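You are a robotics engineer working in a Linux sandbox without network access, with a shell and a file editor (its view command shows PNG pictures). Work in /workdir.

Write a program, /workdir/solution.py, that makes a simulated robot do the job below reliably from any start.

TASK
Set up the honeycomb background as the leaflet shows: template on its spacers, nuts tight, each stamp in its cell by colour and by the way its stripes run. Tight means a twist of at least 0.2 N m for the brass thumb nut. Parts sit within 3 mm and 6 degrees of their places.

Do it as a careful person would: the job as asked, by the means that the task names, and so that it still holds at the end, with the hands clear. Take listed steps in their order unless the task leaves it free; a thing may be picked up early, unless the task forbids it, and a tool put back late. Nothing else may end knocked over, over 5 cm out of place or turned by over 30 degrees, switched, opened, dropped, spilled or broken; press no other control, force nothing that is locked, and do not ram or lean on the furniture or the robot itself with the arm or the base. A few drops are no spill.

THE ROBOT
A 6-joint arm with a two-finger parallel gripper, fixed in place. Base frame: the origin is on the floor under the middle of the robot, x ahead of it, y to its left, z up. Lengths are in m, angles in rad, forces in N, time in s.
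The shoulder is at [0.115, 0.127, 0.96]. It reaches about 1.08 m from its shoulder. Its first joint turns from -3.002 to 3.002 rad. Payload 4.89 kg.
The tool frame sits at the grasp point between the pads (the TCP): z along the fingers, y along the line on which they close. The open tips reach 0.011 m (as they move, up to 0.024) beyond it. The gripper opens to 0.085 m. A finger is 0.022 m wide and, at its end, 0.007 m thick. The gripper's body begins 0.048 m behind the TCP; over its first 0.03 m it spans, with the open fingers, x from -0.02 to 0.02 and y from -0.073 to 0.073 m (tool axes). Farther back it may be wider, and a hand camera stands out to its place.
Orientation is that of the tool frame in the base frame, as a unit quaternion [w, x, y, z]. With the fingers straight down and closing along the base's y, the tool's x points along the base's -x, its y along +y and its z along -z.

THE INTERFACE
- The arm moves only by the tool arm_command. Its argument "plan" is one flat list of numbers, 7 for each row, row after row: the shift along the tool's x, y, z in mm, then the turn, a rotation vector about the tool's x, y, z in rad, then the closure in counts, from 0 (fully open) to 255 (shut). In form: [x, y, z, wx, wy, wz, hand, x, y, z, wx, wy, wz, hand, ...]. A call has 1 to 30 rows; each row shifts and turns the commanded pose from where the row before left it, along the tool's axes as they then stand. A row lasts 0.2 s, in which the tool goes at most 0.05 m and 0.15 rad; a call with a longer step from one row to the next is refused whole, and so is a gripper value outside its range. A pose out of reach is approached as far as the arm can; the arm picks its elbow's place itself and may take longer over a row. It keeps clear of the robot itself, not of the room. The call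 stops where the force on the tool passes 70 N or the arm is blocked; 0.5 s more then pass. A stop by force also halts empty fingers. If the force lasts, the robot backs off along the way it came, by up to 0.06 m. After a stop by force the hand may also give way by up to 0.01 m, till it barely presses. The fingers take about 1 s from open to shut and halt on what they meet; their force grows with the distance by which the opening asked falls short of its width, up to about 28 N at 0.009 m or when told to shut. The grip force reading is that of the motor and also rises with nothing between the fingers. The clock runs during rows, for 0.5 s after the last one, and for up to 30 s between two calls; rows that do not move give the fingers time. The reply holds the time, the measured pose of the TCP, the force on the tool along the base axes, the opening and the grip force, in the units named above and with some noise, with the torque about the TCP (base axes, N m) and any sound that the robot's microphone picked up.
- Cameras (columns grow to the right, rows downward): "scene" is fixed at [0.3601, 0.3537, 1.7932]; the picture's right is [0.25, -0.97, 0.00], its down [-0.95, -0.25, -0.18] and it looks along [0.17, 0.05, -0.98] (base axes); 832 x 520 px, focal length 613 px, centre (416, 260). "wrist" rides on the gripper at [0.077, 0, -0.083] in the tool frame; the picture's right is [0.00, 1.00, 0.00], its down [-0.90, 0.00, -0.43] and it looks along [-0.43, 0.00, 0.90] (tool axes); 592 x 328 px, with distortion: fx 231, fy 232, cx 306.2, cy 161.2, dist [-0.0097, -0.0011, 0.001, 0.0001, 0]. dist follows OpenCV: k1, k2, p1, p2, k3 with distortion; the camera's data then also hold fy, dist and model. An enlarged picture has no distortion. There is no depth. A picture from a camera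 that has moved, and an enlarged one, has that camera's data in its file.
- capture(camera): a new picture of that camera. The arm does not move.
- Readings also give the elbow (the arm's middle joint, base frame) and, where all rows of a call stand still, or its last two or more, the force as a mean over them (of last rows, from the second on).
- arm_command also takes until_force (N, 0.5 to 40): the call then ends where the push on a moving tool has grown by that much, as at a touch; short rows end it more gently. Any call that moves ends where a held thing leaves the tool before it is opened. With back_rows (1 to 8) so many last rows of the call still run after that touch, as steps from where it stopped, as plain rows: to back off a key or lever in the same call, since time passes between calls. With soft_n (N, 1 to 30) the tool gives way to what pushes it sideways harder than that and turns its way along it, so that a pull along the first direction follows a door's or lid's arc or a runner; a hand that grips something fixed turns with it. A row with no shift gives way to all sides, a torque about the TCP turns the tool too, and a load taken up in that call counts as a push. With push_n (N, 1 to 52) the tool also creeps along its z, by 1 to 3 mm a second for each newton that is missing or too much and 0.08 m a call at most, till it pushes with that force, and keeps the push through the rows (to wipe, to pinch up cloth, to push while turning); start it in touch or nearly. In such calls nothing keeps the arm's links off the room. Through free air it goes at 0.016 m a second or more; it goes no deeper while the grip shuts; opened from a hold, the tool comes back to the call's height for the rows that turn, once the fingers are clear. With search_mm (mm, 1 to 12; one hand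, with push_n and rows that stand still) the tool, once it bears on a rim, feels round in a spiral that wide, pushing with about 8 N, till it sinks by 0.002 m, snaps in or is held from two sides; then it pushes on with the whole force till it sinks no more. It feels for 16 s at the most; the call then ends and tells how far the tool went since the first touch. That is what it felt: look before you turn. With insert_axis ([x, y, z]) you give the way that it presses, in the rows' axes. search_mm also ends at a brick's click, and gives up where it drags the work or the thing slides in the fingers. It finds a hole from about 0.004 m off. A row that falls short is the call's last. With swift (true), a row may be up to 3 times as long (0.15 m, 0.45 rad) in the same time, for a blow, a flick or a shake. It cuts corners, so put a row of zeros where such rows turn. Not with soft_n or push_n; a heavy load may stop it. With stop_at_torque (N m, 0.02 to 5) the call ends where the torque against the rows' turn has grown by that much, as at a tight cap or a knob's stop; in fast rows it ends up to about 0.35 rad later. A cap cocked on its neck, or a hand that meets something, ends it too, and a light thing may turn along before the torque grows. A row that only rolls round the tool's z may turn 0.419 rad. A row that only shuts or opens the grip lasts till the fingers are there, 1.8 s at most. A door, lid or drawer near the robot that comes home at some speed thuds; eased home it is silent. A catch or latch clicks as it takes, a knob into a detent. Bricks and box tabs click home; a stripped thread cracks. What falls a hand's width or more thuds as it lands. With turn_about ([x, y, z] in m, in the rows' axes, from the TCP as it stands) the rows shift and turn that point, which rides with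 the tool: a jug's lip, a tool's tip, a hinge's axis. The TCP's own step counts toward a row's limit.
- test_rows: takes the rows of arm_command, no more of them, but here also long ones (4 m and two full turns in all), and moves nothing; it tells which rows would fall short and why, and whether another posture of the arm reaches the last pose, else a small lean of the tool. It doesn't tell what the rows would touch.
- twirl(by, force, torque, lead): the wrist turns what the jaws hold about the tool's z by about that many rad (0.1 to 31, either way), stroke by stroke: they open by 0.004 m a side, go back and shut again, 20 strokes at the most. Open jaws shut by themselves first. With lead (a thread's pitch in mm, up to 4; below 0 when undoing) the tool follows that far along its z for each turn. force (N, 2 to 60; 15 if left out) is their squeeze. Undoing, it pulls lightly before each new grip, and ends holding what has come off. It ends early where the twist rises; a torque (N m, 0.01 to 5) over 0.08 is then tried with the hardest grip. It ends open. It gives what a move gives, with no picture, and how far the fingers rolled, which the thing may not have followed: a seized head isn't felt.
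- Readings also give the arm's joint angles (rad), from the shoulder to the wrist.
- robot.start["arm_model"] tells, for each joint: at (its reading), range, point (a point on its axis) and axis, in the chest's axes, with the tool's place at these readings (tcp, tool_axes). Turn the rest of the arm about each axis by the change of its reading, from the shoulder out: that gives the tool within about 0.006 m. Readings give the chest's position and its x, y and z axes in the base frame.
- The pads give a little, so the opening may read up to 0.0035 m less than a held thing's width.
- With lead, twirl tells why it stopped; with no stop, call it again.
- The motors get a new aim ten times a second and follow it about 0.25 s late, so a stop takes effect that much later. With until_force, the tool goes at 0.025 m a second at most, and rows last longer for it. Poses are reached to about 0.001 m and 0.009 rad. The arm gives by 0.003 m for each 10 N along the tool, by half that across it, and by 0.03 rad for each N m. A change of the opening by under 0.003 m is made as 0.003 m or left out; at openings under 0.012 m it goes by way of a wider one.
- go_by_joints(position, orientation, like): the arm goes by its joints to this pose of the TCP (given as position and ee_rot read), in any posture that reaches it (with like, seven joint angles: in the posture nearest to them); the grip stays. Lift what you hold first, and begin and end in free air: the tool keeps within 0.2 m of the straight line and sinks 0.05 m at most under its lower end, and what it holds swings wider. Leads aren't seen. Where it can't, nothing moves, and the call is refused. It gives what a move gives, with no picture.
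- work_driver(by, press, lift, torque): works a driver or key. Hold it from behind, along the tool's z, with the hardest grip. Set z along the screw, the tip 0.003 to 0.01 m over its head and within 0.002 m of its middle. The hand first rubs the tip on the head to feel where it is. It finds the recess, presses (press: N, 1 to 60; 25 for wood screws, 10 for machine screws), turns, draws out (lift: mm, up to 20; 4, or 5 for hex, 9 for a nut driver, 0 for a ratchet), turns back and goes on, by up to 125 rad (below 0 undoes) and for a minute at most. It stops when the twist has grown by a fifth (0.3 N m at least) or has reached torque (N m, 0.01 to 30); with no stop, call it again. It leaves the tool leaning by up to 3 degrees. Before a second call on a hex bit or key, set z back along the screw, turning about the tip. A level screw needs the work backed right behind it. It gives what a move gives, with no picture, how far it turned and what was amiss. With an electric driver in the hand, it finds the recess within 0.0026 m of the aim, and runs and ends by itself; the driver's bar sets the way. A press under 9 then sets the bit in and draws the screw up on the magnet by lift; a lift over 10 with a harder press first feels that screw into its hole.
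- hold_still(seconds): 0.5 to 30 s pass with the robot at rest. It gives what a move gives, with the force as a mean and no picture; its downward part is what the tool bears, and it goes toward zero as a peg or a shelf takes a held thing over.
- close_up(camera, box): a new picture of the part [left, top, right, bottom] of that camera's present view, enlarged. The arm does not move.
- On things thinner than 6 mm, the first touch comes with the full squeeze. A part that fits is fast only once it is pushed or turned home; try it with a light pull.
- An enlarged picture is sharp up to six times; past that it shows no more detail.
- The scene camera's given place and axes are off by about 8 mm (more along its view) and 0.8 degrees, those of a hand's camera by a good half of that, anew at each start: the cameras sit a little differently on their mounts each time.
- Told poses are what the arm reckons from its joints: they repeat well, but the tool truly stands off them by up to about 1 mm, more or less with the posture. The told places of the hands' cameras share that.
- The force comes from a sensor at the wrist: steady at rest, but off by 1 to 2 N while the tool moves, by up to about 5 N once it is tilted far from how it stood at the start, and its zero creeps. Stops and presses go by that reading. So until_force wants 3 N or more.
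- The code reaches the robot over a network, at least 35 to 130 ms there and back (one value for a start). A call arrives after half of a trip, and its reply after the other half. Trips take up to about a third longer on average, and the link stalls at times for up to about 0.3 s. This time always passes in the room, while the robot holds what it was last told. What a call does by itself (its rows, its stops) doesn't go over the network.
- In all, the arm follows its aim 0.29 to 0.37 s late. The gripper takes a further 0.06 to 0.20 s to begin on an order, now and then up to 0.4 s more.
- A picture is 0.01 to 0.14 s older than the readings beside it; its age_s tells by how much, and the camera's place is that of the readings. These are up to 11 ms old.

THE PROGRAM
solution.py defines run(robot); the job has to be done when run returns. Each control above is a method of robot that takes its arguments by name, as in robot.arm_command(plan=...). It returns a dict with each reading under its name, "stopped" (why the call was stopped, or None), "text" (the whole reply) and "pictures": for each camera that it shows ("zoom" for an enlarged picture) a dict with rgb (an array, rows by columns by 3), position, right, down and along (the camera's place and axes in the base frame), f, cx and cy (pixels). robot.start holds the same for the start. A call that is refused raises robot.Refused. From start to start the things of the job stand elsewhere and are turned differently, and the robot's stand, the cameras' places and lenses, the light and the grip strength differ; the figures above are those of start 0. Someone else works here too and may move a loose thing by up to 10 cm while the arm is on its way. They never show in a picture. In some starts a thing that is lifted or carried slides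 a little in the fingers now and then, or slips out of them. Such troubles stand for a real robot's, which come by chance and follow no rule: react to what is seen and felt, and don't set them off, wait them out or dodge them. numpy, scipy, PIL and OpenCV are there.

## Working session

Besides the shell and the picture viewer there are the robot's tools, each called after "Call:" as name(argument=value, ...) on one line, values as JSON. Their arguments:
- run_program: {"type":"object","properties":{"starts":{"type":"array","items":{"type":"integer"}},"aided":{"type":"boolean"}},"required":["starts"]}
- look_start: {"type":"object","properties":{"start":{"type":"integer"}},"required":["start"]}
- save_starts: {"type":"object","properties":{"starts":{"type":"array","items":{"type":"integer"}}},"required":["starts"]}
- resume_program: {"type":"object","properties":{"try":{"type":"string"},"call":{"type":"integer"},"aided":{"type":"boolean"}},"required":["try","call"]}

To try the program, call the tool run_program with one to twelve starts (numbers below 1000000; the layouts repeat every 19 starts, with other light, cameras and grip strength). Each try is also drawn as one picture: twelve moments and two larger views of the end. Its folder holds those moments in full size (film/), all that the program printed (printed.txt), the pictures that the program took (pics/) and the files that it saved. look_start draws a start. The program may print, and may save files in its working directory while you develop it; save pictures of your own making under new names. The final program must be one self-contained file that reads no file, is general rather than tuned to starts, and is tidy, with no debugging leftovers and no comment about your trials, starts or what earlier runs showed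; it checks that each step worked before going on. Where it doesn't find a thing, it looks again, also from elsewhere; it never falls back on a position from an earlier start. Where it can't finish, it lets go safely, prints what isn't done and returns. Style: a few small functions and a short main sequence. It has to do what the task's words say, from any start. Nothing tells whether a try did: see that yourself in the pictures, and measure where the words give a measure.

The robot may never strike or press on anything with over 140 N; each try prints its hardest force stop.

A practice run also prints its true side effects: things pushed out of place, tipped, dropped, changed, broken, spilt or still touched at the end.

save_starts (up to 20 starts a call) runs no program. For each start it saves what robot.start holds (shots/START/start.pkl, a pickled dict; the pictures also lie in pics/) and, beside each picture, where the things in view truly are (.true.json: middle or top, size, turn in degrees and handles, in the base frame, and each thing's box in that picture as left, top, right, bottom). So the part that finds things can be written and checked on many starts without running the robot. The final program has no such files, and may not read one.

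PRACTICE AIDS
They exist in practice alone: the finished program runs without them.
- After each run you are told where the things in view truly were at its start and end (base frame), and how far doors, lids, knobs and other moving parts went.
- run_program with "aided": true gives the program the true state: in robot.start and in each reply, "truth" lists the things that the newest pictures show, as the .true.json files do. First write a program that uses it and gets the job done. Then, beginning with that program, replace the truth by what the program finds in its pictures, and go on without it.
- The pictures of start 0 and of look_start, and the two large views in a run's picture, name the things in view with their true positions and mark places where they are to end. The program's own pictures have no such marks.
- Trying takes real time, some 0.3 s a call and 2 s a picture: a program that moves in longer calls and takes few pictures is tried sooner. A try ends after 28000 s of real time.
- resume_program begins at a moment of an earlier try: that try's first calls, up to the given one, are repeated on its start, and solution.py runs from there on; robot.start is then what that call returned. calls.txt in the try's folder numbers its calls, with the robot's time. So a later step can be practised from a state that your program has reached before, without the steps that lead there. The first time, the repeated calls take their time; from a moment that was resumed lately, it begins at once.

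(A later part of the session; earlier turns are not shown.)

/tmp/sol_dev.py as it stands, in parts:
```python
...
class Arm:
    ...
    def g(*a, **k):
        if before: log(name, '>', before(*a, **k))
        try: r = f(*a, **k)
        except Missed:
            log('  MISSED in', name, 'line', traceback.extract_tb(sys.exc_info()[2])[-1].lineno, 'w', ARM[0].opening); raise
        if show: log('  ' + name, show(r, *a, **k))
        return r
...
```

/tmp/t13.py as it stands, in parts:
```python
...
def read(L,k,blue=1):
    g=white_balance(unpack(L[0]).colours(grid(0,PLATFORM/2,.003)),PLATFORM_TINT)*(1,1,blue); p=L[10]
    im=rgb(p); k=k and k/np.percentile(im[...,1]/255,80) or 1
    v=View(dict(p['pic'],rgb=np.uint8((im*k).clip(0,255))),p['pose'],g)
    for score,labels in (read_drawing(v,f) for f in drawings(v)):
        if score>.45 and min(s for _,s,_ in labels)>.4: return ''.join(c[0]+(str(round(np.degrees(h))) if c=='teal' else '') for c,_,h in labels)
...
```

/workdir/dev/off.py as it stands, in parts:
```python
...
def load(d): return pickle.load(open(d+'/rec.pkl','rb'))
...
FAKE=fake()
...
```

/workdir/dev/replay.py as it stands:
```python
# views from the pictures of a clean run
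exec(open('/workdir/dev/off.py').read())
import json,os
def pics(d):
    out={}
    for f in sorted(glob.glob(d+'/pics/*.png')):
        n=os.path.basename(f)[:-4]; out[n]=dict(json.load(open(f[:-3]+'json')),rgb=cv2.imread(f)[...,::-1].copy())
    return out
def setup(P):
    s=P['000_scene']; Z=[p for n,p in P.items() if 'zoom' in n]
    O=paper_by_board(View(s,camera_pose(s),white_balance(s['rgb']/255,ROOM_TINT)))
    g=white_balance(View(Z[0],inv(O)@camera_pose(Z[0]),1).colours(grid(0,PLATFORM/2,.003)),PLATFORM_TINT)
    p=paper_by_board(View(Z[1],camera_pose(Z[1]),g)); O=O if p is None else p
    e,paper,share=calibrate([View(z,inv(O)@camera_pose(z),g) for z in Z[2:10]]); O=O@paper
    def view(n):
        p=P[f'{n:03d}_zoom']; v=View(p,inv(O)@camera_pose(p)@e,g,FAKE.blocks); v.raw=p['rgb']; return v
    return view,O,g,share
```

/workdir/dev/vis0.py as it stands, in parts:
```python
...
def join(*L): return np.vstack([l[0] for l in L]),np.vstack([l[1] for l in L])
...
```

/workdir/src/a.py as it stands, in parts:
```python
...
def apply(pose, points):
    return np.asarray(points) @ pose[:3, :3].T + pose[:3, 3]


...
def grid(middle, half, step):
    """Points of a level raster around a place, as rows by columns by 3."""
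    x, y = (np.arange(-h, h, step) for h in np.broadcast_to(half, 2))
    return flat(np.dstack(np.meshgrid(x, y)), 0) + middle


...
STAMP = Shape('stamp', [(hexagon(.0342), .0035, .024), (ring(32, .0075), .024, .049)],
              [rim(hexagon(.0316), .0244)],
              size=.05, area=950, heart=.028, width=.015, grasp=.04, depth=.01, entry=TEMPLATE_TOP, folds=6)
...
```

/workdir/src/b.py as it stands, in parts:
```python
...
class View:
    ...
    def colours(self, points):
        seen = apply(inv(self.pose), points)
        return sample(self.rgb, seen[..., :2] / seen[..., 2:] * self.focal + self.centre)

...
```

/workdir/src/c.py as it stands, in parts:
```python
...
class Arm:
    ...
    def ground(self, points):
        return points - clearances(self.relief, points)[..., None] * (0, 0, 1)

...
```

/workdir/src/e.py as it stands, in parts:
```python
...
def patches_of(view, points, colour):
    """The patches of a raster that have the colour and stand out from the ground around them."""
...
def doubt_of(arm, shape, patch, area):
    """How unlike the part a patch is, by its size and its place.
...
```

Call:
run_program(starts=[400,410,411,412,413,414,415,416,417,418,419,420])

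```text
start 400: the program ran to its end; ended at 1173 s after 506 calls; force stops 0; side effects: none; picture: runs/035_start400/film.png
truly, at the start (base frame, m): honeycomb template middle [0.346, 0.792, 0.761], turned -45.0 degrees; white spacer middle [0.13, 0.714, 0.754], turned -99.0 degrees; white spacer middle [0.198, 0.646, 0.754], turned 71.0 degrees; gold hexagon stamp middle [0.661, 0.463, 0.774], turned -40.0 degrees; copper hexagon stamp middle [0.711, 0.513, 0.774], turned -54.0 degrees; striped hexagon stamp middle [0.631, 0.337, 0.774], turned -150.0 degrees; copper hexagon stamp middle [0.73, 0.411, 0.774], turned 122.0 degrees; gold hexagon stamp middle [0.764, 0.46, 0.774], turned -49.0 degrees; gold hexagon stamp middle [0.762, 0.213, 0.765], turned 91.0 degrees; copper hexagon stamp middle [0.767, 0.357, 0.774], turned -54.0 degrees; striped hexagon stamp middle [0.83, 0.39, 0.774], turned -66.0 degrees; copper hexagon stamp middle [0.545, 0.381, 0.774], turned -54.0 degrees; gold hexagon stamp middle [0.612, 0.414, 0.774], turned -49.0 degrees; brass thumb nut middle [0.274, 0.612, 0.757], turned 165.0 degrees; brass thumb nut middle [0.363, 0.513, 0.757], turned -162.0 degrees
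truly, at the end (base frame, m): honeycomb template middle [0.534, 0.605, 0.774], turned -45.0 degrees; gold hexagon stamp middle [0.52, 0.619, 0.785], turned -45.0 degrees; copper hexagon stamp middle [0.559, 0.63, 0.785], turned -44.0 degrees; striped hexagon stamp middle [0.587, 0.601, 0.785], turned -165.0 degrees; copper hexagon stamp middle [0.492, 0.648, 0.785], turned 135.0 degrees; gold hexagon stamp middle [0.548, 0.591, 0.785], turned -45.0 degrees; gold hexagon stamp middle [0.538, 0.552, 0.785], turned 76.0 degrees; copper hexagon stamp middle [0.576, 0.562, 0.785], turned -46.0 degrees; striped hexagon stamp middle [0.481, 0.608, 0.785], turned -46.0 degrees; copper hexagon stamp middle [0.509, 0.581, 0.785], turned -46.0 degrees; gold hexagon stamp middle [0.53, 0.658, 0.785], turned -44.0 degrees; brass thumb nut middle [0.463, 0.675, 0.786], turned 165.0 degrees; brass thumb nut middle [0.605, 0.534, 0.786], turned -172.0 degrees; stamp platform middle [0.534, 0.605, 0.77], turned -45.0 degrees; green project board middle [0.502, 0.573, 0.748], turned -45.0 degrees; honeycomb leaflet middle [0.757, 0.774, 0.873], turned -50.0 degrees

start 410: the program ran to its end; ended at 1062 s after 432 calls; force stops 0; side effects: none; picture: runs/035_start410/film.png
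truly, at the start (base frame, m): honeycomb template middle [0.417, 0.651, 0.761], turned -45.0 degrees; white spacer middle [0.258, 0.61, 0.754], turned 1.0 degrees; white spacer middle [0.273, 0.522, 0.754], turned -77.0 degrees; gold hexagon stamp middle [0.74, 0.354, 0.774], turned -150.0 degrees; copper hexagon stamp middle [0.785, 0.396, 0.774], turned -14.0 degrees; striped hexagon stamp middle [0.729, 0.19, 0.774], turned -86.0 degrees; copper hexagon stamp middle [0.785, 0.269, 0.774], turned -33.0 degrees; gold hexagon stamp middle [0.834, 0.318, 0.774], turned -49.0 degrees; gold hexagon stamp middle [0.848, 0.125, 0.769], turned -94.0 degrees; copper hexagon stamp middle [0.853, 0.216, 0.774], turned -36.0 degrees; striped hexagon stamp middle [0.887, 0.265, 0.774], turned -45.0 degrees; copper hexagon stamp middle [0.642, 0.154, 0.774], turned -52.0 degrees; gold hexagon stamp middle [0.682, 0.272, 0.774], turned -49.0 degrees; brass thumb nut middle [0.323, 0.429, 0.749], turned -117.0 degrees; brass thumb nut middle [0.379, 0.371, 0.748], turned 141.0 degrees; green project board middle [0.573, 0.431, 0.748], turned -45.0 degrees
truly, at the end (base frame, m): honeycomb template middle [0.605, 0.463, 0.774], turned -45.0 degrees; gold hexagon stamp middle [0.608, 0.41, 0.785], turned -165.0 degrees; copper hexagon stamp middle [0.648, 0.42, 0.785], turned -105.0 degrees; striped hexagon stamp middle [0.552, 0.466, 0.785], turned -45.0 degrees; copper hexagon stamp middle [0.63, 0.487, 0.785], turned -45.0 degrees; gold hexagon stamp middle [0.619, 0.448, 0.785], turned -45.0 degrees; gold hexagon stamp middle [0.591, 0.477, 0.785], turned -45.0 degrees; copper hexagon stamp middle [0.563, 0.505, 0.785], turned -45.0 degrees; striped hexagon stamp middle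 [0.657, 0.459, 0.785], turned 15.0 degrees; copper hexagon stamp middle [0.581, 0.439, 0.785], turned -45.0 degrees; gold hexagon stamp middle [0.602, 0.515, 0.785], turned -45.0 degrees; brass thumb nut middle [0.534, 0.534, 0.786], turned -122.0 degrees; brass thumb nut middle [0.675, 0.392, 0.786], turned 134.0 degrees; stamp platform middle [0.605, 0.463, 0.77], turned -45.0 degrees; green project board middle [0.573, 0.431, 0.748], turned -45.0 degrees; honeycomb leaflet middle [0.833, 0.676, 0.873], turned -43.0 degrees

start 411: the program ran to its end; ended at 1127 s after 459 calls; force stops 0; side effects: none; picture: runs/035_start411/film.png
truly, at the start (base frame, m): honeycomb template middle [0.488, 0.792, 0.761], turned -45.0 degrees; white spacer middle [0.308, 0.688, 0.754], turned -9.0 degrees; white spacer middle [0.371, 0.617, 0.754], turned 27.0 degrees; gold hexagon stamp middle [0.803, 0.463, 0.774], turned -40.0 degrees; copper hexagon stamp middle [0.852, 0.513, 0.774], turned -54.0 degrees; striped hexagon stamp middle [0.831, 0.353, 0.774], turned 149.0 degrees; copper hexagon stamp middle [0.856, 0.41, 0.774], turned -33.0 degrees; gold hexagon stamp middle [0.905, 0.46, 0.774], turned -49.0 degrees; gold hexagon stamp middle [0.921, 0.244, 0.765], turned -156.0 degrees; copper hexagon stamp middle [0.893, 0.333, 0.774], turned 27.0 degrees; striped hexagon stamp middle [0.948, 0.402, 0.774], turned 29.0 degrees; copper hexagon stamp middle [0.65, 0.309, 0.769], turned -119.0 degrees; gold hexagon stamp middle [0.753, 0.414, 0.774], turned -49.0 degrees; brass thumb nut middle [0.43, 0.621, 0.757], turned 50.0 degrees; brass thumb nut middle [0.478, 0.494, 0.752], turned -69.0 degrees
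truly, at the end (base frame, m): honeycomb template middle [0.676, 0.605, 0.774], turned -45.0 degrees; gold hexagon stamp middle [0.661, 0.619, 0.785], turned -45.0 degrees; copper hexagon stamp middle [0.7, 0.63, 0.785], turned -46.0 degrees; striped hexagon stamp middle [0.728, 0.601, 0.785], turned 15.0 degrees; copper hexagon stamp middle [0.634, 0.647, 0.785], turned -44.0 degrees; gold hexagon stamp middle [0.69, 0.591, 0.785], turned -45.0 degrees; gold hexagon stamp middle [0.679, 0.552, 0.785], turned -166.0 degrees; copper hexagon stamp middle [0.718, 0.563, 0.785], turned 15.0 degrees; striped hexagon stamp middle [0.623, 0.609, 0.785], turned 135.0 degrees; copper hexagon stamp middle [0.652, 0.58, 0.785], turned -106.0 degrees; gold hexagon stamp middle [0.672, 0.657, 0.785], turned 15.0 degrees; brass thumb nut middle [0.605, 0.675, 0.786], turned 29.0 degrees; brass thumb nut middle [0.746, 0.534, 0.786], turned -82.0 degrees; stamp platform middle [0.675, 0.605, 0.77], turned -45.0 degrees; green project board middle [0.644, 0.573, 0.748], turned -45.0 degrees; honeycomb leaflet middle [0.859, 0.827, 0.873], turned -58.0 degrees

start 412: the program ran to its end; ended at 1265 s after 469 calls; force stops 0; side effects: none; picture: runs/035_start412/film.png
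truly, at the start (base frame, m): honeycomb template middle [0.382, 0.827, 0.761], turned -45.0 degrees; white spacer middle [0.175, 0.72, 0.749], turned -44.0 degrees; white spacer middle [0.233, 0.664, 0.745], turned 101.0 degrees; gold hexagon stamp middle [0.679, 0.513, 0.774], turned 177.0 degrees; copper hexagon stamp middle [0.735, 0.578, 0.774], turned -174.0 degrees; striped hexagon stamp middle [0.7, 0.396, 0.774], turned -45.0 degrees; copper hexagon stamp middle [0.75, 0.445, 0.774], turned -33.0 degrees; gold hexagon stamp middle [0.799, 0.495, 0.774], turned -49.0 degrees; gold hexagon stamp middle [0.733, 0.304, 0.774], turned 172.0 degrees; copper hexagon stamp middle [0.803, 0.392, 0.774], turned -54.0 degrees; striped hexagon stamp middle [0.852, 0.442, 0.774], turned -45.0 degrees; copper hexagon stamp middle [0.547, 0.371, 0.774], turned 55.0 degrees; gold hexagon stamp middle [0.651, 0.436, 0.774], turned 131.0 degrees; brass thumb nut middle [0.31, 0.694, 0.757], turned 85.0 degrees; brass thumb nut middle [0.29, 0.601, 0.753], turned -41.0 degrees; green project board middle [0.537, 0.608, 0.748], turned -45.0 degrees
truly, at the end (base frame, m): honeycomb template middle [0.57, 0.64, 0.774], turned -45.0 degrees; gold hexagon stamp middle [0.566, 0.692, 0.785], turned -166.0 degrees; copper hexagon stamp middle [0.594, 0.664, 0.785], turned -167.0 degrees; striped hexagon stamp middle [0.622, 0.635, 0.785], turned 15.0 degrees; copper hexagon stamp middle [0.528, 0.682, 0.785], turned -45.0 degrees; gold hexagon stamp middle [0.573, 0.587, 0.785], turned -45.0 degrees; gold hexagon stamp middle [0.583, 0.625, 0.785], turned -165.0 degrees; copper hexagon stamp middle [0.612, 0.597, 0.785], turned -45.0 degrees; striped hexagon stamp middle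 [0.517, 0.643, 0.785], turned -45.0 degrees; copper hexagon stamp middle [0.545, 0.615, 0.785], turned 74.0 degrees; gold hexagon stamp middle [0.556, 0.654, 0.785], turned 134.0 degrees; brass thumb nut middle [0.499, 0.711, 0.786], turned 70.0 degrees; brass thumb nut middle [0.64, 0.569, 0.786], turned -130.0 degrees; stamp platform middle [0.569, 0.64, 0.77], turned -45.0 degrees; green project board middle [0.537, 0.608, 0.748], turned -45.0 degrees; honeycomb leaflet middle [0.695, 0.923, 0.873], turned -30.0 degrees

start 413: the program ran to its end; ended at 1406 s after 465 calls; force stops 0; side effects: none; picture: runs/035_start413/film.png
truly, at the start (base frame, m): honeycomb template middle [0.382, 0.827, 0.761], turned -45.0 degrees; white spacer middle [0.212, 0.783, 0.754], turned 82.0 degrees; white spacer middle [0.215, 0.704, 0.754], turned -119.0 degrees; gold hexagon stamp middle [0.697, 0.499, 0.774], turned -40.0 degrees; copper hexagon stamp middle [0.731, 0.581, 0.774], turned -59.0 degrees; striped hexagon stamp middle [0.663, 0.394, 0.774], turned -38.0 degrees; copper hexagon stamp middle [0.75, 0.445, 0.774], turned -33.0 degrees; gold hexagon stamp middle [0.799, 0.495, 0.774], turned -49.0 degrees; gold hexagon stamp middle [0.767, 0.29, 0.774], turned -37.0 degrees; copper hexagon stamp middle [0.804, 0.405, 0.774], turned 152.0 degrees; striped hexagon stamp middle [0.852, 0.442, 0.774], turned -45.0 degrees; copper hexagon stamp middle [0.565, 0.325, 0.77], turned 72.0 degrees; gold hexagon stamp middle [0.647, 0.449, 0.774], turned -49.0 degrees; brass thumb nut middle [0.302, 0.63, 0.757], turned -105.0 degrees; brass thumb nut middle [0.419, 0.553, 0.757], turned -143.0 degrees; green project board middle [0.537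, 0.608, 0.748], turned -45.0 degrees
truly, at the end (base frame, m): honeycomb template middle [0.569, 0.64, 0.774], turned -45.0 degrees; gold hexagon stamp middle [0.565, 0.693, 0.785], turned -44.0 degrees; copper hexagon stamp middle [0.593, 0.665, 0.785], turned -45.0 degrees; striped hexagon stamp middle [0.621, 0.636, 0.785], turned 15.0 degrees; copper hexagon stamp middle [0.527, 0.682, 0.785], turned -46.0 degrees; gold hexagon stamp middle [0.583, 0.626, 0.785], turned -46.0 degrees; gold hexagon stamp middle [0.572, 0.587, 0.785], turned -45.0 degrees; copper hexagon stamp middle [0.611, 0.598, 0.785], turned 135.0 degrees; striped hexagon stamp middle [0.516, 0.644, 0.785], turned -44.0 degrees; copper hexagon stamp middle [0.545, 0.616, 0.785], turned 75.0 degrees; gold hexagon stamp middle [0.554, 0.655, 0.785], turned -45.0 degrees; brass thumb nut middle [0.499, 0.711, 0.786], turned -114.0 degrees; brass thumb nut middle [0.64, 0.569, 0.786], turned -147.0 degrees; stamp platform middle [0.569, 0.64, 0.77], turned -45.0 degrees; green project board middle [0.537, 0.608, 0.748], turned -45.0 degrees; honeycomb leaflet middle [0.761, 0.848, 0.873], turned -51.0 degrees

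start 414: the program ran to its end; ended at 1337 s after 454 calls; force stops 0; side effects: none; picture: runs/035_start414/film.png
truly, at the start (base frame, m): honeycomb template middle [0.382, 0.827, 0.761], turned -45.0 degrees; white spacer middle [0.213, 0.705, 0.754], turned -72.0 degrees; white spacer middle [0.286, 0.725, 0.754], turned -45.0 degrees; gold hexagon stamp middle [0.697, 0.499, 0.774], turned -40.0 degrees; copper hexagon stamp middle [0.746, 0.548, 0.774], turned -54.0 degrees; striped hexagon stamp middle [0.7, 0.396, 0.774], turned -45.0 degrees; copper hexagon stamp middle [0.75, 0.445, 0.774], turned -33.0 degrees; gold hexagon stamp middle [0.799, 0.495, 0.774], turned -49.0 degrees; gold hexagon stamp middle [0.721, 0.342, 0.774], turned -48.0 degrees; copper hexagon stamp middle [0.803, 0.392, 0.774], turned -54.0 degrees; striped hexagon stamp middle [0.852, 0.442, 0.774], turned -45.0 degrees; copper hexagon stamp middle [0.54, 0.391, 0.774], turned -99.0 degrees; gold hexagon stamp middle [0.626, 0.467, 0.774], turned 73.0 degrees; brass thumb nut middle [0.269, 0.66, 0.757], turned -93.0 degrees; brass thumb nut middle [0.337, 0.687, 0.757], turned 91.0 degrees
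truly, at the end (base frame, m): honeycomb template middle [0.569, 0.64, 0.774], turned -45.0 degrees; gold hexagon stamp middle [0.583, 0.625, 0.785], turned -44.0 degrees; copper hexagon stamp middle [0.611, 0.597, 0.785], turned -46.0 degrees; striped hexagon stamp middle [0.517, 0.643, 0.785], turned -45.0 degrees; copper hexagon stamp middle [0.594, 0.664, 0.785], turned -46.0 degrees; gold hexagon stamp middle [0.572, 0.586, 0.785], turned -45.0 degrees; gold hexagon stamp middle [0.555, 0.654, 0.785], turned -45.0 degrees; copper hexagon stamp middle [0.527, 0.682, 0.785], turned -45.0 degrees; striped hexagon stamp middle [0.622, 0.636, 0.785], turned 15.0 degrees; copper hexagon stamp middle [0.544, 0.615, 0.785], turned -106.0 degrees; gold hexagon stamp middle [0.566, 0.692, 0.785], turned 75.0 degrees; brass thumb nut middle [0.64, 0.569, 0.786], turned -100.0 degrees; brass thumb nut middle [0.499, 0.711, 0.786], turned 79.0 degrees; stamp platform middle [0.569, 0.64, 0.77], turned -45.0 degrees; green project board middle [0.537, 0.608, 0.748], turned -45.0 degrees; honeycomb leaflet middle [0.817, 0.803, 0.873], turned -52.0 degrees

start 415: the program ran to its end; ended at 1160 s after 437 calls; force stops 0; side effects: none; picture: runs/035_start415/film.png
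truly, at the start (base frame, m): honeycomb template middle [0.311, 0.757, 0.761], turned -45.0 degrees; white spacer middle [0.126, 0.741, 0.754], turned -128.0 degrees; white spacer middle [0.165, 0.7, 0.754], turned 26.0 degrees; gold hexagon stamp middle [0.614, 0.44, 0.774], turned 157.0 degrees; copper hexagon stamp middle [0.675, 0.477, 0.774], turned -54.0 degrees; striped hexagon stamp middle [0.616, 0.322, 0.774], turned 65.0 degrees; copper hexagon stamp middle [0.679, 0.375, 0.774], turned -33.0 degrees; gold hexagon stamp middle [0.728, 0.424, 0.774], turned -49.0 degrees; gold hexagon stamp middle [0.829, 0.26, 0.765], turned 4.0 degrees; copper hexagon stamp middle [0.732, 0.322, 0.774], turned -54.0 degrees; striped hexagon stamp middle [0.781, 0.384, 0.774], turned 176.0 degrees; copper hexagon stamp middle [0.525, 0.257, 0.774], turned -122.0 degrees; gold hexagon stamp middle [0.576, 0.378, 0.774], turned -49.0 degrees; brass thumb nut middle [0.269, 0.583, 0.757], turned 177.0 degrees; brass thumb nut middle [0.311, 0.559, 0.757], turned -45.0 degrees
truly, at the end (base frame, m): honeycomb template middle [0.498, 0.569, 0.774], turned -45.0 degrees; gold hexagon stamp middle [0.494, 0.621, 0.785], turned 134.0 degrees; copper hexagon stamp middle [0.523, 0.593, 0.785], turned -46.0 degrees; striped hexagon stamp middle [0.551, 0.565, 0.785], turned 15.0 degrees; copper hexagon stamp middle [0.456, 0.611, 0.785], turned -46.0 degrees; gold hexagon stamp middle [0.512, 0.555, 0.785], turned -46.0 degrees; gold hexagon stamp middle [0.502, 0.516, 0.785], turned 14.0 degrees; copper hexagon stamp middle [0.541, 0.526, 0.785], turned -46.0 degrees; striped hexagon stamp middle [0.446, 0.573, 0.785], turned 135.0 degrees; copper hexagon stamp middle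 [0.474, 0.544, 0.785], turned -105.0 degrees; gold hexagon stamp middle [0.485, 0.583, 0.785], turned -45.0 degrees; brass thumb nut middle [0.428, 0.64, 0.786], turned 159.0 degrees; brass thumb nut middle [0.569, 0.498, 0.786], turned -52.0 degrees; stamp platform middle [0.499, 0.569, 0.77], turned -45.0 degrees; green project board middle [0.467, 0.537, 0.748], turned -45.0 degrees; honeycomb leaflet middle [0.667, 0.825, 0.873], turned -43.0 degrees

start 416: the program ran to its end; ended at 1514 s after 487 calls; force stops 0; side effects: none; picture: runs/035_start416/film.png
truly, at the start (base frame, m): honeycomb template middle [0.417, 0.651, 0.761], turned -45.0 degrees; white spacer middle [0.194, 0.59, 0.754], turned 67.0 degrees; white spacer middle [0.247, 0.51, 0.749], turned -169.0 degrees; gold hexagon stamp middle [0.75, 0.342, 0.774], turned 178.0 degrees; copper hexagon stamp middle [0.774, 0.406, 0.774], turned -47.0 degrees; striped hexagon stamp middle [0.735, 0.219, 0.774], turned -45.0 degrees; copper hexagon stamp middle [0.785, 0.269, 0.774], turned -33.0 degrees; gold hexagon stamp middle [0.832, 0.329, 0.774], turned -102.0 degrees; gold hexagon stamp middle [0.839, 0.121, 0.769], turned 73.0 degrees; copper hexagon stamp middle [0.838, 0.216, 0.774], turned -54.0 degrees; striped hexagon stamp middle [0.887, 0.265, 0.774], turned -45.0 degrees; copper hexagon stamp middle [0.564, 0.216, 0.774], turned 99.0 degrees; gold hexagon stamp middle [0.672, 0.3, 0.774], turned 108.0 degrees; brass thumb nut middle [0.293, 0.466, 0.752], turned 18.0 degrees; brass thumb nut middle [0.39, 0.383, 0.757], turned 142.0 degrees; green project board middle [0.573, 0.431, 0.748], turned -45.0 degrees
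truly, at the end (base frame, m): honeycomb template middle [0.605, 0.463, 0.774], turned -45.0 degrees; gold hexagon stamp middle [0.619, 0.449, 0.785], turned -167.0 degrees; copper hexagon stamp middle [0.647, 0.42, 0.785], turned -45.0 degrees; striped hexagon stamp middle [0.552, 0.468, 0.785], turned -46.0 degrees; copper hexagon stamp middle [0.629, 0.487, 0.785], turned -45.0 degrees; gold hexagon stamp middle [0.608, 0.41, 0.785], turned -104.0 degrees; gold hexagon stamp middle [0.59, 0.478, 0.785], turned 135.0 degrees; copper hexagon stamp middle [0.562, 0.506, 0.785], turned -45.0 degrees; striped hexagon stamp middle [0.658, 0.46, 0.785], turned 14.0 degrees; copper hexagon stamp middle [0.58, 0.439, 0.785], turned 135.0 degrees; gold hexagon stamp middle [0.601, 0.516, 0.785], turned 75.0 degrees; brass thumb nut middle [0.534, 0.534, 0.786], turned 29.0 degrees; brass thumb nut middle [0.675, 0.392, 0.786], turned 142.0 degrees; stamp platform middle [0.605, 0.463, 0.77], turned -45.0 degrees; green project board middle [0.573, 0.431, 0.748], turned -45.0 degrees; honeycomb leaflet middle [0.792, 0.681, 0.873], turned -57.0 degrees

start 417: the program ran to its end; ended at 1553 s after 520 calls; force stops 0; side effects: none; picture: runs/035_start417/film.png
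truly, at the start (base frame, m): honeycomb template middle [0.346, 0.792, 0.761], turned -45.0 degrees; white spacer middle [0.172, 0.75, 0.754], turned 170.0 degrees; white spacer middle [0.194, 0.67, 0.754], turned -100.0 degrees; gold hexagon stamp middle [0.631, 0.47, 0.774], turned 73.0 degrees; copper hexagon stamp middle [0.711, 0.513, 0.774], turned -54.0 degrees; striped hexagon stamp middle [0.665, 0.361, 0.774], turned -45.0 degrees; copper hexagon stamp middle [0.712, 0.421, 0.774], turned -1.0 degrees; gold hexagon stamp middle [0.764, 0.46, 0.774], turned -49.0 degrees; gold hexagon stamp middle [0.706, 0.269, 0.774], turned -154.0 degrees; copper hexagon stamp middle [0.767, 0.357, 0.774], turned -54.0 degrees; striped hexagon stamp middle [0.817, 0.407, 0.774], turned -45.0 degrees; copper hexagon stamp middle [0.581, 0.332, 0.774], turned -150.0 degrees; gold hexagon stamp middle [0.554, 0.409, 0.774], turned 138.0 degrees; brass thumb nut middle [0.26, 0.603, 0.757], turned -129.0 degrees; brass thumb nut middle [0.313, 0.556, 0.757], turned 178.0 degrees
truly, at the end (base frame, m): honeycomb template middle [0.533, 0.605, 0.774], turned -45.0 degrees; gold hexagon stamp middle [0.53, 0.658, 0.785], turned 75.0 degrees; copper hexagon stamp middle [0.558, 0.63, 0.785], turned -46.0 degrees; striped hexagon stamp middle [0.586, 0.602, 0.785], turned 15.0 degrees; copper hexagon stamp middle [0.49, 0.647, 0.785], turned -45.0 degrees; gold hexagon stamp middle [0.537, 0.552, 0.785], turned -46.0 degrees; gold hexagon stamp middle [0.547, 0.591, 0.785], turned -165.0 degrees; copper hexagon stamp middle [0.576, 0.563, 0.785], turned -45.0 degrees; striped hexagon stamp middle [0.48, 0.609, 0.785], turned -45.0 degrees; copper hexagon stamp middle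 [0.508, 0.58, 0.785], turned -164.0 degrees; gold hexagon stamp middle [0.519, 0.619, 0.785], turned 137.0 degrees; brass thumb nut middle [0.604, 0.534, 0.786], turned -140.0 degrees; brass thumb nut middle [0.463, 0.675, 0.786], turned 147.0 degrees; stamp platform middle [0.534, 0.605, 0.77], turned -45.0 degrees; green project board middle [0.502, 0.573, 0.748], turned -45.0 degrees; honeycomb leaflet middle [0.71, 0.798, 0.873], turned -47.0 degrees

start 418: the program ran to its end; ended at 1122 s after 451 calls; force stops 0; side effects: none; picture: runs/035_start418/film.png
truly, at the start (base frame, m): honeycomb template middle [0.382, 0.686, 0.761], turned -45.0 degrees; white spacer middle [0.223, 0.612, 0.754], turned 73.0 degrees; white spacer middle [0.233, 0.545, 0.754], turned 137.0 degrees; gold hexagon stamp middle [0.697, 0.357, 0.774], turned -40.0 degrees; copper hexagon stamp middle [0.746, 0.407, 0.774], turned -54.0 degrees; striped hexagon stamp middle [0.7, 0.255, 0.774], turned -45.0 degrees; copper hexagon stamp middle [0.75, 0.304, 0.774], turned -33.0 degrees; gold hexagon stamp middle [0.799, 0.354, 0.774], turned -49.0 degrees; gold hexagon stamp middle [0.753, 0.202, 0.774], turned -40.0 degrees; copper hexagon stamp middle [0.814, 0.233, 0.774], turned -39.0 degrees; striped hexagon stamp middle [0.852, 0.301, 0.774], turned -45.0 degrees; copper hexagon stamp middle [0.606, 0.204, 0.774], turned 53.0 degrees; gold hexagon stamp middle [0.647, 0.308, 0.774], turned -49.0 degrees; brass thumb nut middle [0.355, 0.571, 0.757], turned 96.0 degrees; brass thumb nut middle [0.355, 0.393, 0.753], turned 126.0 degrees
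truly, at the end (base frame, m): honeycomb template middle [0.57, 0.498, 0.774], turned -45.0 degrees; white spacer middle [0.64, 0.427, 0.765], turned 69.0 degrees; gold hexagon stamp middle [0.573, 0.445, 0.785], turned -44.0 degrees; copper hexagon stamp middle [0.612, 0.455, 0.785], turned -45.0 degrees; striped hexagon stamp middle [0.517, 0.501, 0.785], turned -45.0 degrees; copper hexagon stamp middle [0.594, 0.523, 0.785], turned -45.0 degrees; gold hexagon stamp middle [0.584, 0.484, 0.785], turned -45.0 degrees; gold hexagon stamp middle [0.555, 0.512, 0.785], turned -44.0 degrees; copper hexagon stamp middle [0.527, 0.54, 0.785], turned -45.0 degrees; striped hexagon stamp middle [0.622, 0.494, 0.785], turned 17.0 degrees; copper hexagon stamp middle [0.546, 0.474, 0.785], turned 75.0 degrees; gold hexagon stamp middle [0.566, 0.551, 0.785], turned -46.0 degrees; brass thumb nut middle [0.499, 0.569, 0.786], turned 94.0 degrees; brass thumb nut middle [0.64, 0.428, 0.786], turned 111.0 degrees; stamp platform middle [0.569, 0.499, 0.77], turned -45.0 degrees; green project board middle [0.537, 0.467, 0.748], turned -45.0 degrees

start 419: the program ran to its end; ended at 1183 s after 456 calls; force stops 0; side effects: none; picture: runs/035_start419/film.png
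truly, at the start (base frame, m): honeycomb template middle [0.346, 0.792, 0.761], turned -45.0 degrees; white spacer middle [0.13, 0.714, 0.754], turned -99.0 degrees; white spacer middle [0.198, 0.646, 0.754], turned 71.0 degrees; gold hexagon stamp middle [0.661, 0.463, 0.774], turned -40.0 degrees; copper hexagon stamp middle [0.711, 0.513, 0.774], turned -54.0 degrees; striped hexagon stamp middle [0.631, 0.337, 0.774], turned -150.0 degrees; copper hexagon stamp middle [0.73, 0.411, 0.774], turned 122.0 degrees; gold hexagon stamp middle [0.764, 0.46, 0.774], turned -49.0 degrees; gold hexagon stamp middle [0.762, 0.213, 0.765], turned 91.0 degrees; copper hexagon stamp middle [0.767, 0.357, 0.774], turned -54.0 degrees; striped hexagon stamp middle [0.83, 0.39, 0.774], turned -66.0 degrees; copper hexagon stamp middle [0.545, 0.381, 0.774], turned -54.0 degrees; gold hexagon stamp middle [0.612, 0.414, 0.774], turned -49.0 degrees; brass thumb nut middle [0.274, 0.612, 0.757], turned 165.0 degrees; brass thumb nut middle [0.363, 0.513, 0.757], turned -162.0 degrees
truly, at the end (base frame, m): honeycomb template middle [0.534, 0.605, 0.774], turned -45.0 degrees; gold hexagon stamp middle [0.519, 0.619, 0.785], turned -44.0 degrees; copper hexagon stamp middle [0.558, 0.629, 0.785], turned -44.0 degrees; striped hexagon stamp middle [0.587, 0.601, 0.785], turned -165.0 degrees; copper hexagon stamp middle [0.492, 0.647, 0.785], turned 135.0 degrees; gold hexagon stamp middle [0.548, 0.592, 0.785], turned -45.0 degrees; gold hexagon stamp middle [0.537, 0.552, 0.785], turned 75.0 degrees; copper hexagon stamp middle [0.576, 0.562, 0.785], turned -45.0 degrees; striped hexagon stamp middle [0.48, 0.609, 0.785], turned -45.0 degrees; copper hexagon stamp middle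 [0.51, 0.58, 0.785], turned -45.0 degrees; gold hexagon stamp middle [0.53, 0.658, 0.785], turned -45.0 degrees; brass thumb nut middle [0.605, 0.534, 0.786], turned 145.0 degrees; brass thumb nut middle [0.463, 0.675, 0.786], turned -180.0 degrees; stamp platform middle [0.534, 0.605, 0.77], turned -45.0 degrees; green project board middle [0.502, 0.573, 0.748], turned -45.0 degrees; honeycomb leaflet middle [0.757, 0.774, 0.873], turned -50.0 degrees

start 420: the program ran to its end; ended at 1170 s after 476 calls; force stops 0; side effects: none; picture: runs/035_start420/film.png
truly, at the start (base frame, m): honeycomb template middle [0.346, 0.651, 0.761], turned -45.0 degrees; white spacer middle [0.177, 0.566, 0.754], turned -175.0 degrees; white spacer middle [0.232, 0.525, 0.754], turned 138.0 degrees; gold hexagon stamp middle [0.661, 0.322, 0.774], turned -40.0 degrees; copper hexagon stamp middle [0.711, 0.371, 0.774], turned -54.0 degrees; striped hexagon stamp middle [0.633, 0.202, 0.774], turned 78.0 degrees; copper hexagon stamp middle [0.714, 0.269, 0.774], turned -33.0 degrees; gold hexagon stamp middle [0.764, 0.318, 0.774], turned -49.0 degrees; gold hexagon stamp middle [0.735, 0.115, 0.774], turned 88.0 degrees; copper hexagon stamp middle [0.749, 0.213, 0.774], turned 6.0 degrees; striped hexagon stamp middle [0.817, 0.265, 0.774], turned -45.0 degrees; copper hexagon stamp middle [0.532, 0.239, 0.774], turned 3.0 degrees; gold hexagon stamp middle [0.612, 0.272, 0.774], turned -49.0 degrees; brass thumb nut middle [0.281, 0.452, 0.757], turned 104.0 degrees; brass thumb nut middle [0.35, 0.431, 0.757], turned 132.0 degrees; green project board middle [0.502, 0.431, 0.748], turned -45.0 degrees
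truly, at the end (base frame, m): honeycomb template middle [0.534, 0.464, 0.774], turned -45.0 degrees; gold hexagon stamp middle [0.52, 0.478, 0.785], turned -45.0 degrees; copper hexagon stamp middle [0.576, 0.421, 0.785], turned -47.0 degrees; striped hexagon stamp middle [0.586, 0.46, 0.785], turned 15.0 degrees; copper hexagon stamp middle [0.491, 0.507, 0.785], turned -45.0 degrees; gold hexagon stamp middle [0.547, 0.45, 0.785], turned -45.0 degrees; gold hexagon stamp middle [0.537, 0.41, 0.785], turned 75.0 degrees; copper hexagon stamp middle [0.509, 0.44, 0.785], turned 14.0 degrees; striped hexagon stamp middle [0.481, 0.468, 0.785], turned -46.0 degrees; copper hexagon stamp middle [0.558, 0.488, 0.785], turned 14.0 degrees; gold hexagon stamp middle [0.53, 0.516, 0.785], turned -44.0 degrees; brass thumb nut middle [0.463, 0.534, 0.786], turned 98.0 degrees; brass thumb nut middle [0.605, 0.393, 0.786], turned 120.0 degrees; stamp platform middle [0.534, 0.463, 0.77], turned -45.0 degrees; green project board middle [0.502, 0.431, 0.748], turned -45.0 degrees; honeycomb leaflet middle [0.718, 0.659, 0.873], turned -51.0 degrees
```

```bash
cd /workdir; cat runs/035_*/printed.txt | head; python3 - <<'EOF'
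import cv2,numpy as np,glob,json,re
ims=[]
for d in sorted(glob.glob('runs/035_*')):
    im=cv2.imread(d+'/film.png'); 
    f=sorted(glob.glob(d+'/pics/*_zoom.png'))
    s=''
    for p in f[12:]:
        j=json.load(open(p[:-3]+'json')); z=j['position'][2]
        s+='S' if j['f']<260 else '.'
    calls=open(d+'/calls.txt').read()
    print(d[-3:],len(f),'twirls',calls.count('twirl'),re.sub(r'\.+',lambda m:str(len(m[0])),s))
    e=sorted(glob.glob(d+'/film/*'))
    last=cv2.imread(f[-1]); last=cv2.resize(last,(330,183),interpolation=cv2.INTER_AREA); cv2.putText(last,d[-3:],(2,14),0,.5,(0,255,255),1); ims.append(last)
print([x.split('/')[-1] for x in e])
cv2.imwrite('/tmp/m.png',np.vstack([np.hstack(ims[i:i+4]) for i in range(0,12,4)]))
EOF
```

```text
400 151 twirls 8 SS6S6S3S2S8S10S6S6S6S6S6SS6S3S6S6S6SSSSSSSSSSSSSSSSSSSSSSS6
410 126 twirls 8 1SS6S6S3S2S8S10SS6S6S6S6S6S6S6S6S6S6
411 132 twirls 8 1S6S6S3S2S8S4S10S6S6S6S6S6S6S6S6SSS6SS6
412 134 twirls 9 1S6S3S6S3S2S8S3S10SSS6S6S6S6S6S6S6S6S6S6
413 137 twirls 9 1SS6S6S3S2S8S10S6S6SSSS6S6S6S6S6S6S2SSSSSSS6S6
414 132 twirls 12 1SS6S6S3S2S8S10SSSS6S6S6S6S6S6S3S6S6S6S6
415 128 twirls 8 1SS6S6S3S2S8S10SS6S6S6S6S6S6S6S6S6SSS6
416 138 twirls 11 1SS6S6S3S2S4S8S3SSSS10SS6S6S6S6S6S6S6S6S6S6
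417 155 twirls 8 1SS3S6S6S3S2S10S8S8SSSS6S6S6S6S6SSSS6S6S6S3SSSS6SSSSS6
418 130 twirls 8 1SS6S6S3S2S8S3S10SS6S6S6S6S6S6S6S6S6S6
419 132 twirls 9 SS6S6S3S2S8S3S10SSSS6S6S6S6S6S6S6S6S6SS6
420 140 twirls 8 1S6S3S6SSSSSSS3S2S8S10SS3S6S6S6S6S6S6S6SS6S6S6
['00_0s.png', '01_22s.png', '02_62s.png', '03_87s.png', '04_112s.png', '05_165s.png', '06_207s.png', '07_413s.png', '08_584s.png', '09_775s.png', '10_1061s.png', '11_1170s.png']
```

View /tmp/m.png

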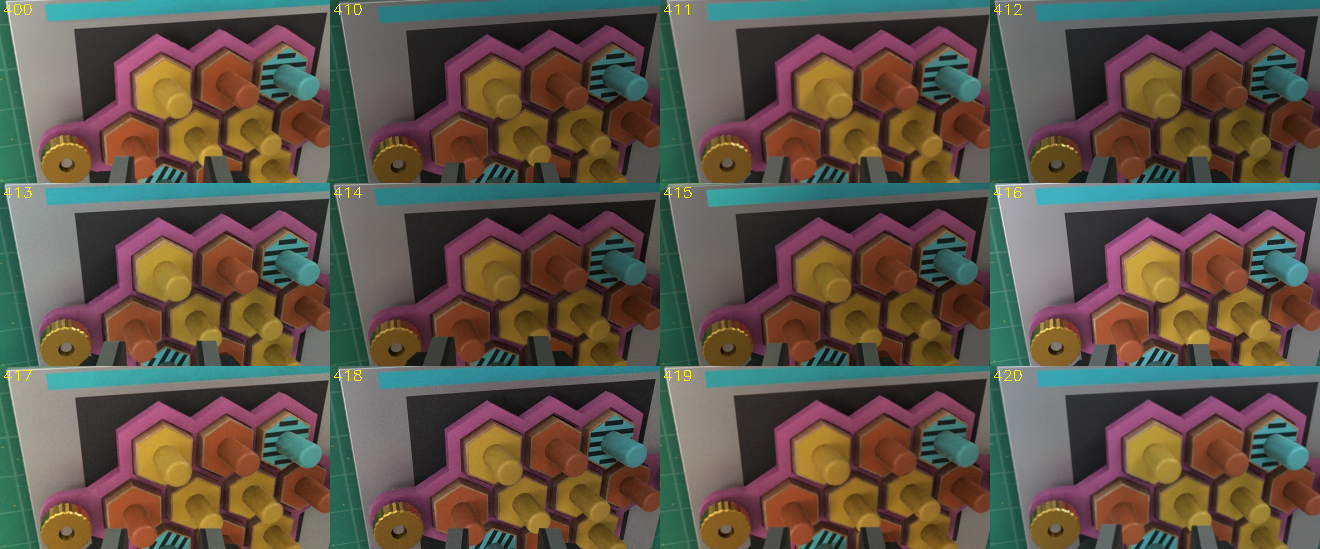

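```bash
cd /workdir; cat > dev/retries.py <<'EOF'
import glob,json,re,sys,cv2,numpy as np
# clean runs: moves between a pick's look and the next survey, where no grip was measured
ims=[]
for d in sorted(glob.glob(f'/workdir/runs/{sys.argv[1]}*')):
    f=sorted(glob.glob(d+'/pics/*_zoom.png')); J=[json.load(open(p[:-3]+'json')) for p in f]
    C=[l.split() for l in open(d+'/calls.txt') if l[0].isdigit()]; at=[i for i,c in enumerate(C) if c[-1]=='close_up']
    S=[i for i in range(12,len(f)) if J[i]['f']<260]; out=[]
    for a,b in zip(S,S[1:]):
        n=b-a-1
        if n in (3,4) and not (b+3<len(f) and b+3 in S and J[b+1]['f']>260 and n==3 and J[a+1]['f']<500):
            out.append(f"t{float(C[at[b-1]][1]):.0f} n{n} moves{at[b]-at[b-1]-1}")
            row=[f[b-1]]+[f[next(k for k in range(b,len(f)) if k not in S)]]
            im=np.hstack([cv2.resize(cv2.imread(p)[:,96:496],(165,135),interpolation=cv2.INTER_AREA) for p in row]); cv2.putText(im,d[-3:]+' '+out[-1],(2,12),0,.42,(0,255,255),1); ims.append(im)
    print(d[-3:],out)
while len(ims)%4: ims.append(ims[0]*0)
cv2.imwrite('/tmp/m.png',np.vstack([np.hstack(ims[i:i+4]) for i in range(0,len(ims),4)]))
EOF
python3 dev/retries.py 035
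cat > /tmp/t14.py <<'EOF'
exec(open('/workdir/dev/replay.py').read())
P=pics('runs/035_start400'); view,O,g,share=setup(P); spot=apply(inv(O),(.762,.213,.765))
ns=[int(n[:3]) for n,p in P.items() if 'zoom' in n and p['f']<260][-23:]
FAKE.near=np.array([.3,-.05,0])
for n in ns:
    v=view(n); pts=FAKE.ground(grid(spot*(1,1,0),.1,.001)).clip(max=(1,1,0))+(0,0,STAMP.heart)
    c=v.colours(spot[None]+(0,0,.028))[0]
    if not np.isnan(c[0]): print(n,c,[(len(p),round(doubt_of(FAKE,STAMP,p,STAMP.area),2)) for p in patches_of(v,pts,'gold')[:2]])
EOF
OMP_NUM_THREADS=1 python3 /tmp/t14.py
```

```text
400 ['t915 n3 moves3']
410 []
411 ['t436 n4 moves9']
412 ['t84 n3 moves12', 't495 n3 moves11']
413 []
414 ['t1178 n3 moves3']
415 []
416 ['t193 n4 moves9', 't583 n3 moves9']
417 ['t56 n3 moves9', 't1390 n3 moves9']
418 ['t430 n3 moves11']
419 ['t429 n3 moves7']
420 ['t86 n3 moves9', 't730 n3 moves7']
465 [1.  1.  0.7] [(232, np.float64(1.64)), (47, np.float64(3.19))]
468 [1.01 0.99 0.72] [(161, np.float64(2.0))]
474 [1.01 1.   0.65] [(45, np.float64(3.29))]
486 [0.96 0.93 0.64] [(255, np.float64(1.54)), (34, np.float64(3.51))]
489 [1.01 1.   0.74] [(143, np.float64(2.12))]
496 [0.99 0.96 0.63] [(22, np.float64(4.0)), (9, np.float64(4.87))]
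511 [1.   1.   0.76] [(149, np.float64(2.07))]
517 [1.   1.   0.64] [(82, np.float64(2.69)), (9, np.float64(4.87))]
529 [1.   0.98 0.67] [(235, np.float64(1.62)), (78, np.float64(2.69))]
532 [0.98 0.95 0.69] [(194, np.float64(1.81))]
```

View /tmp/m.png

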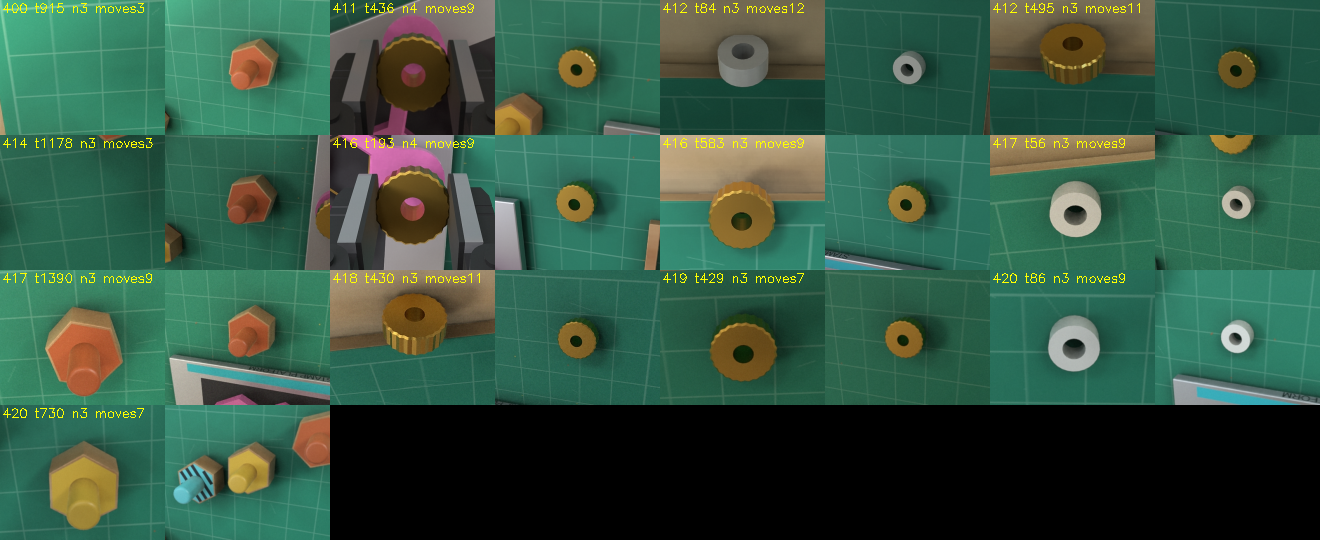

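```bash
cd /workdir; cat > /tmp/t15.py <<'EOF'
import glob,json,re,cv2,numpy as np
d='/workdir/runs/035_start417'
f=sorted(glob.glob(d+'/pics/*_zoom.png')); J=[json.load(open(p[:-3]+'json')) for p in f]
C=[l.split() for l in open(d+'/calls.txt') if l[0].isdigit()]; at=[i for i,c in enumerate(C) if c[-1]=='close_up']
print([c[1] for c in C if c[-1]=='twirl'])
ims=[]
for i in range(38,66):
    im=cv2.resize(cv2.imread(f[i])[:,96:496],(165,135),interpolation=cv2.INTER_AREA); cv2.putText(im,C[at[i]][1],(2,12),0,.42,(0,255,255),1); ims.append(im)
while len(ims)%8: ims.append(ims[0]*0)
cv2.imwrite('/tmp/m.png',np.vstack([np.hstack(ims[i:i+8]) for i in range(0,len(ims),8)]))
ran={int(x.split('start')[1]) for x in glob.glob('/workdir/runs/0[2-9]*')}
files={}
for p in glob.glob('/workdir/shots/*/pics/000_wrist.png')+glob.glob('/workdir/runs/*/pics/000_wrist.png'):
    files[int(re.search(r'(?:shots/|start)(\d+)',p)[1])]=p
rows={}
for s,p in files.items():
    w=cv2.imread(p); g=np.float32(cv2.cvtColor(w,cv2.COLOR_BGR2GRAY)); sc=cv2.imread(p.replace('wrist','scene'))
    noise=np.median(abs(g-cv2.GaussianBlur(g,(0,0),1.5)))/np.median(g)*100
    gr=lambda x:np.percentile(np.hypot(cv2.Sobel(x,-1,1,0),cv2.Sobel(x,-1,0,1)),99.5)
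    sharp=gr(cv2.GaussianBlur(g,(0,0),.5))/gr(cv2.GaussianBlur(g,(0,0),2.5))
    h=cv2.cvtColor(sc,cv2.COLOR_BGR2HSV); m=cv2.erode(np.uint8((h[...,0]>65)&(h[...,0]<88)&(h[...,1]>90)),np.ones((5,5)))>0
    v=h[...,2][m]; sun=np.percentile(v,97)/np.percentile(v,25)
    rows[s]=(noise,-sharp,-g.mean(),g.mean(),sun,(sc[...,2]>250).mean())
for k,name in enumerate(('noise','blur','dark','bright','sun on mat','clipped')):
    o=sorted(rows,key=lambda s:-rows[s][k]); print(name,'median %.2f'%np.median([r[k] for r in rows.values()]),' '.join(f"{s}{'*' if s in ran else ''}:{rows[s][k]:.2f}" for s in o[:8]))
EOF
python3 /tmp/t15.py
```

```text
['395.3', '465.8', '485.7', '501.5', '707.9', '779.4', '799.4', '813.0']
noise median 1.33 32:3.07 123:2.42 1:2.33 208*:2.32 21:2.26 407*:2.26 343:2.19 325:2.15
blur median -2.20 55:-1.66 258*:-1.77 302:-1.78 7:-1.80 42:-1.82 199*:-1.84 214*:-1.85 226*:-1.86
dark median -108.75 32:-73.07 36:-73.90 353:-78.80 5:-79.87 61:-81.32 309:-82.02 14:-82.46 300:-85.56
bright median 108.75 401*:157.35 312:153.30 400*:152.72 107:149.77 38:143.09 0:141.58 198*:138.26 16:138.21
sun on mat median 1.44 305:2.04 14:2.02 401*:2.01 400*:2.00 27:1.94 327:1.93 357:1.90 415*:1.89
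clipped median 0.00 302:0.10 401*:0.08 226*:0.04 415*:0.04 347:0.04 341:0.03 413*:0.02 282*:0.01
```

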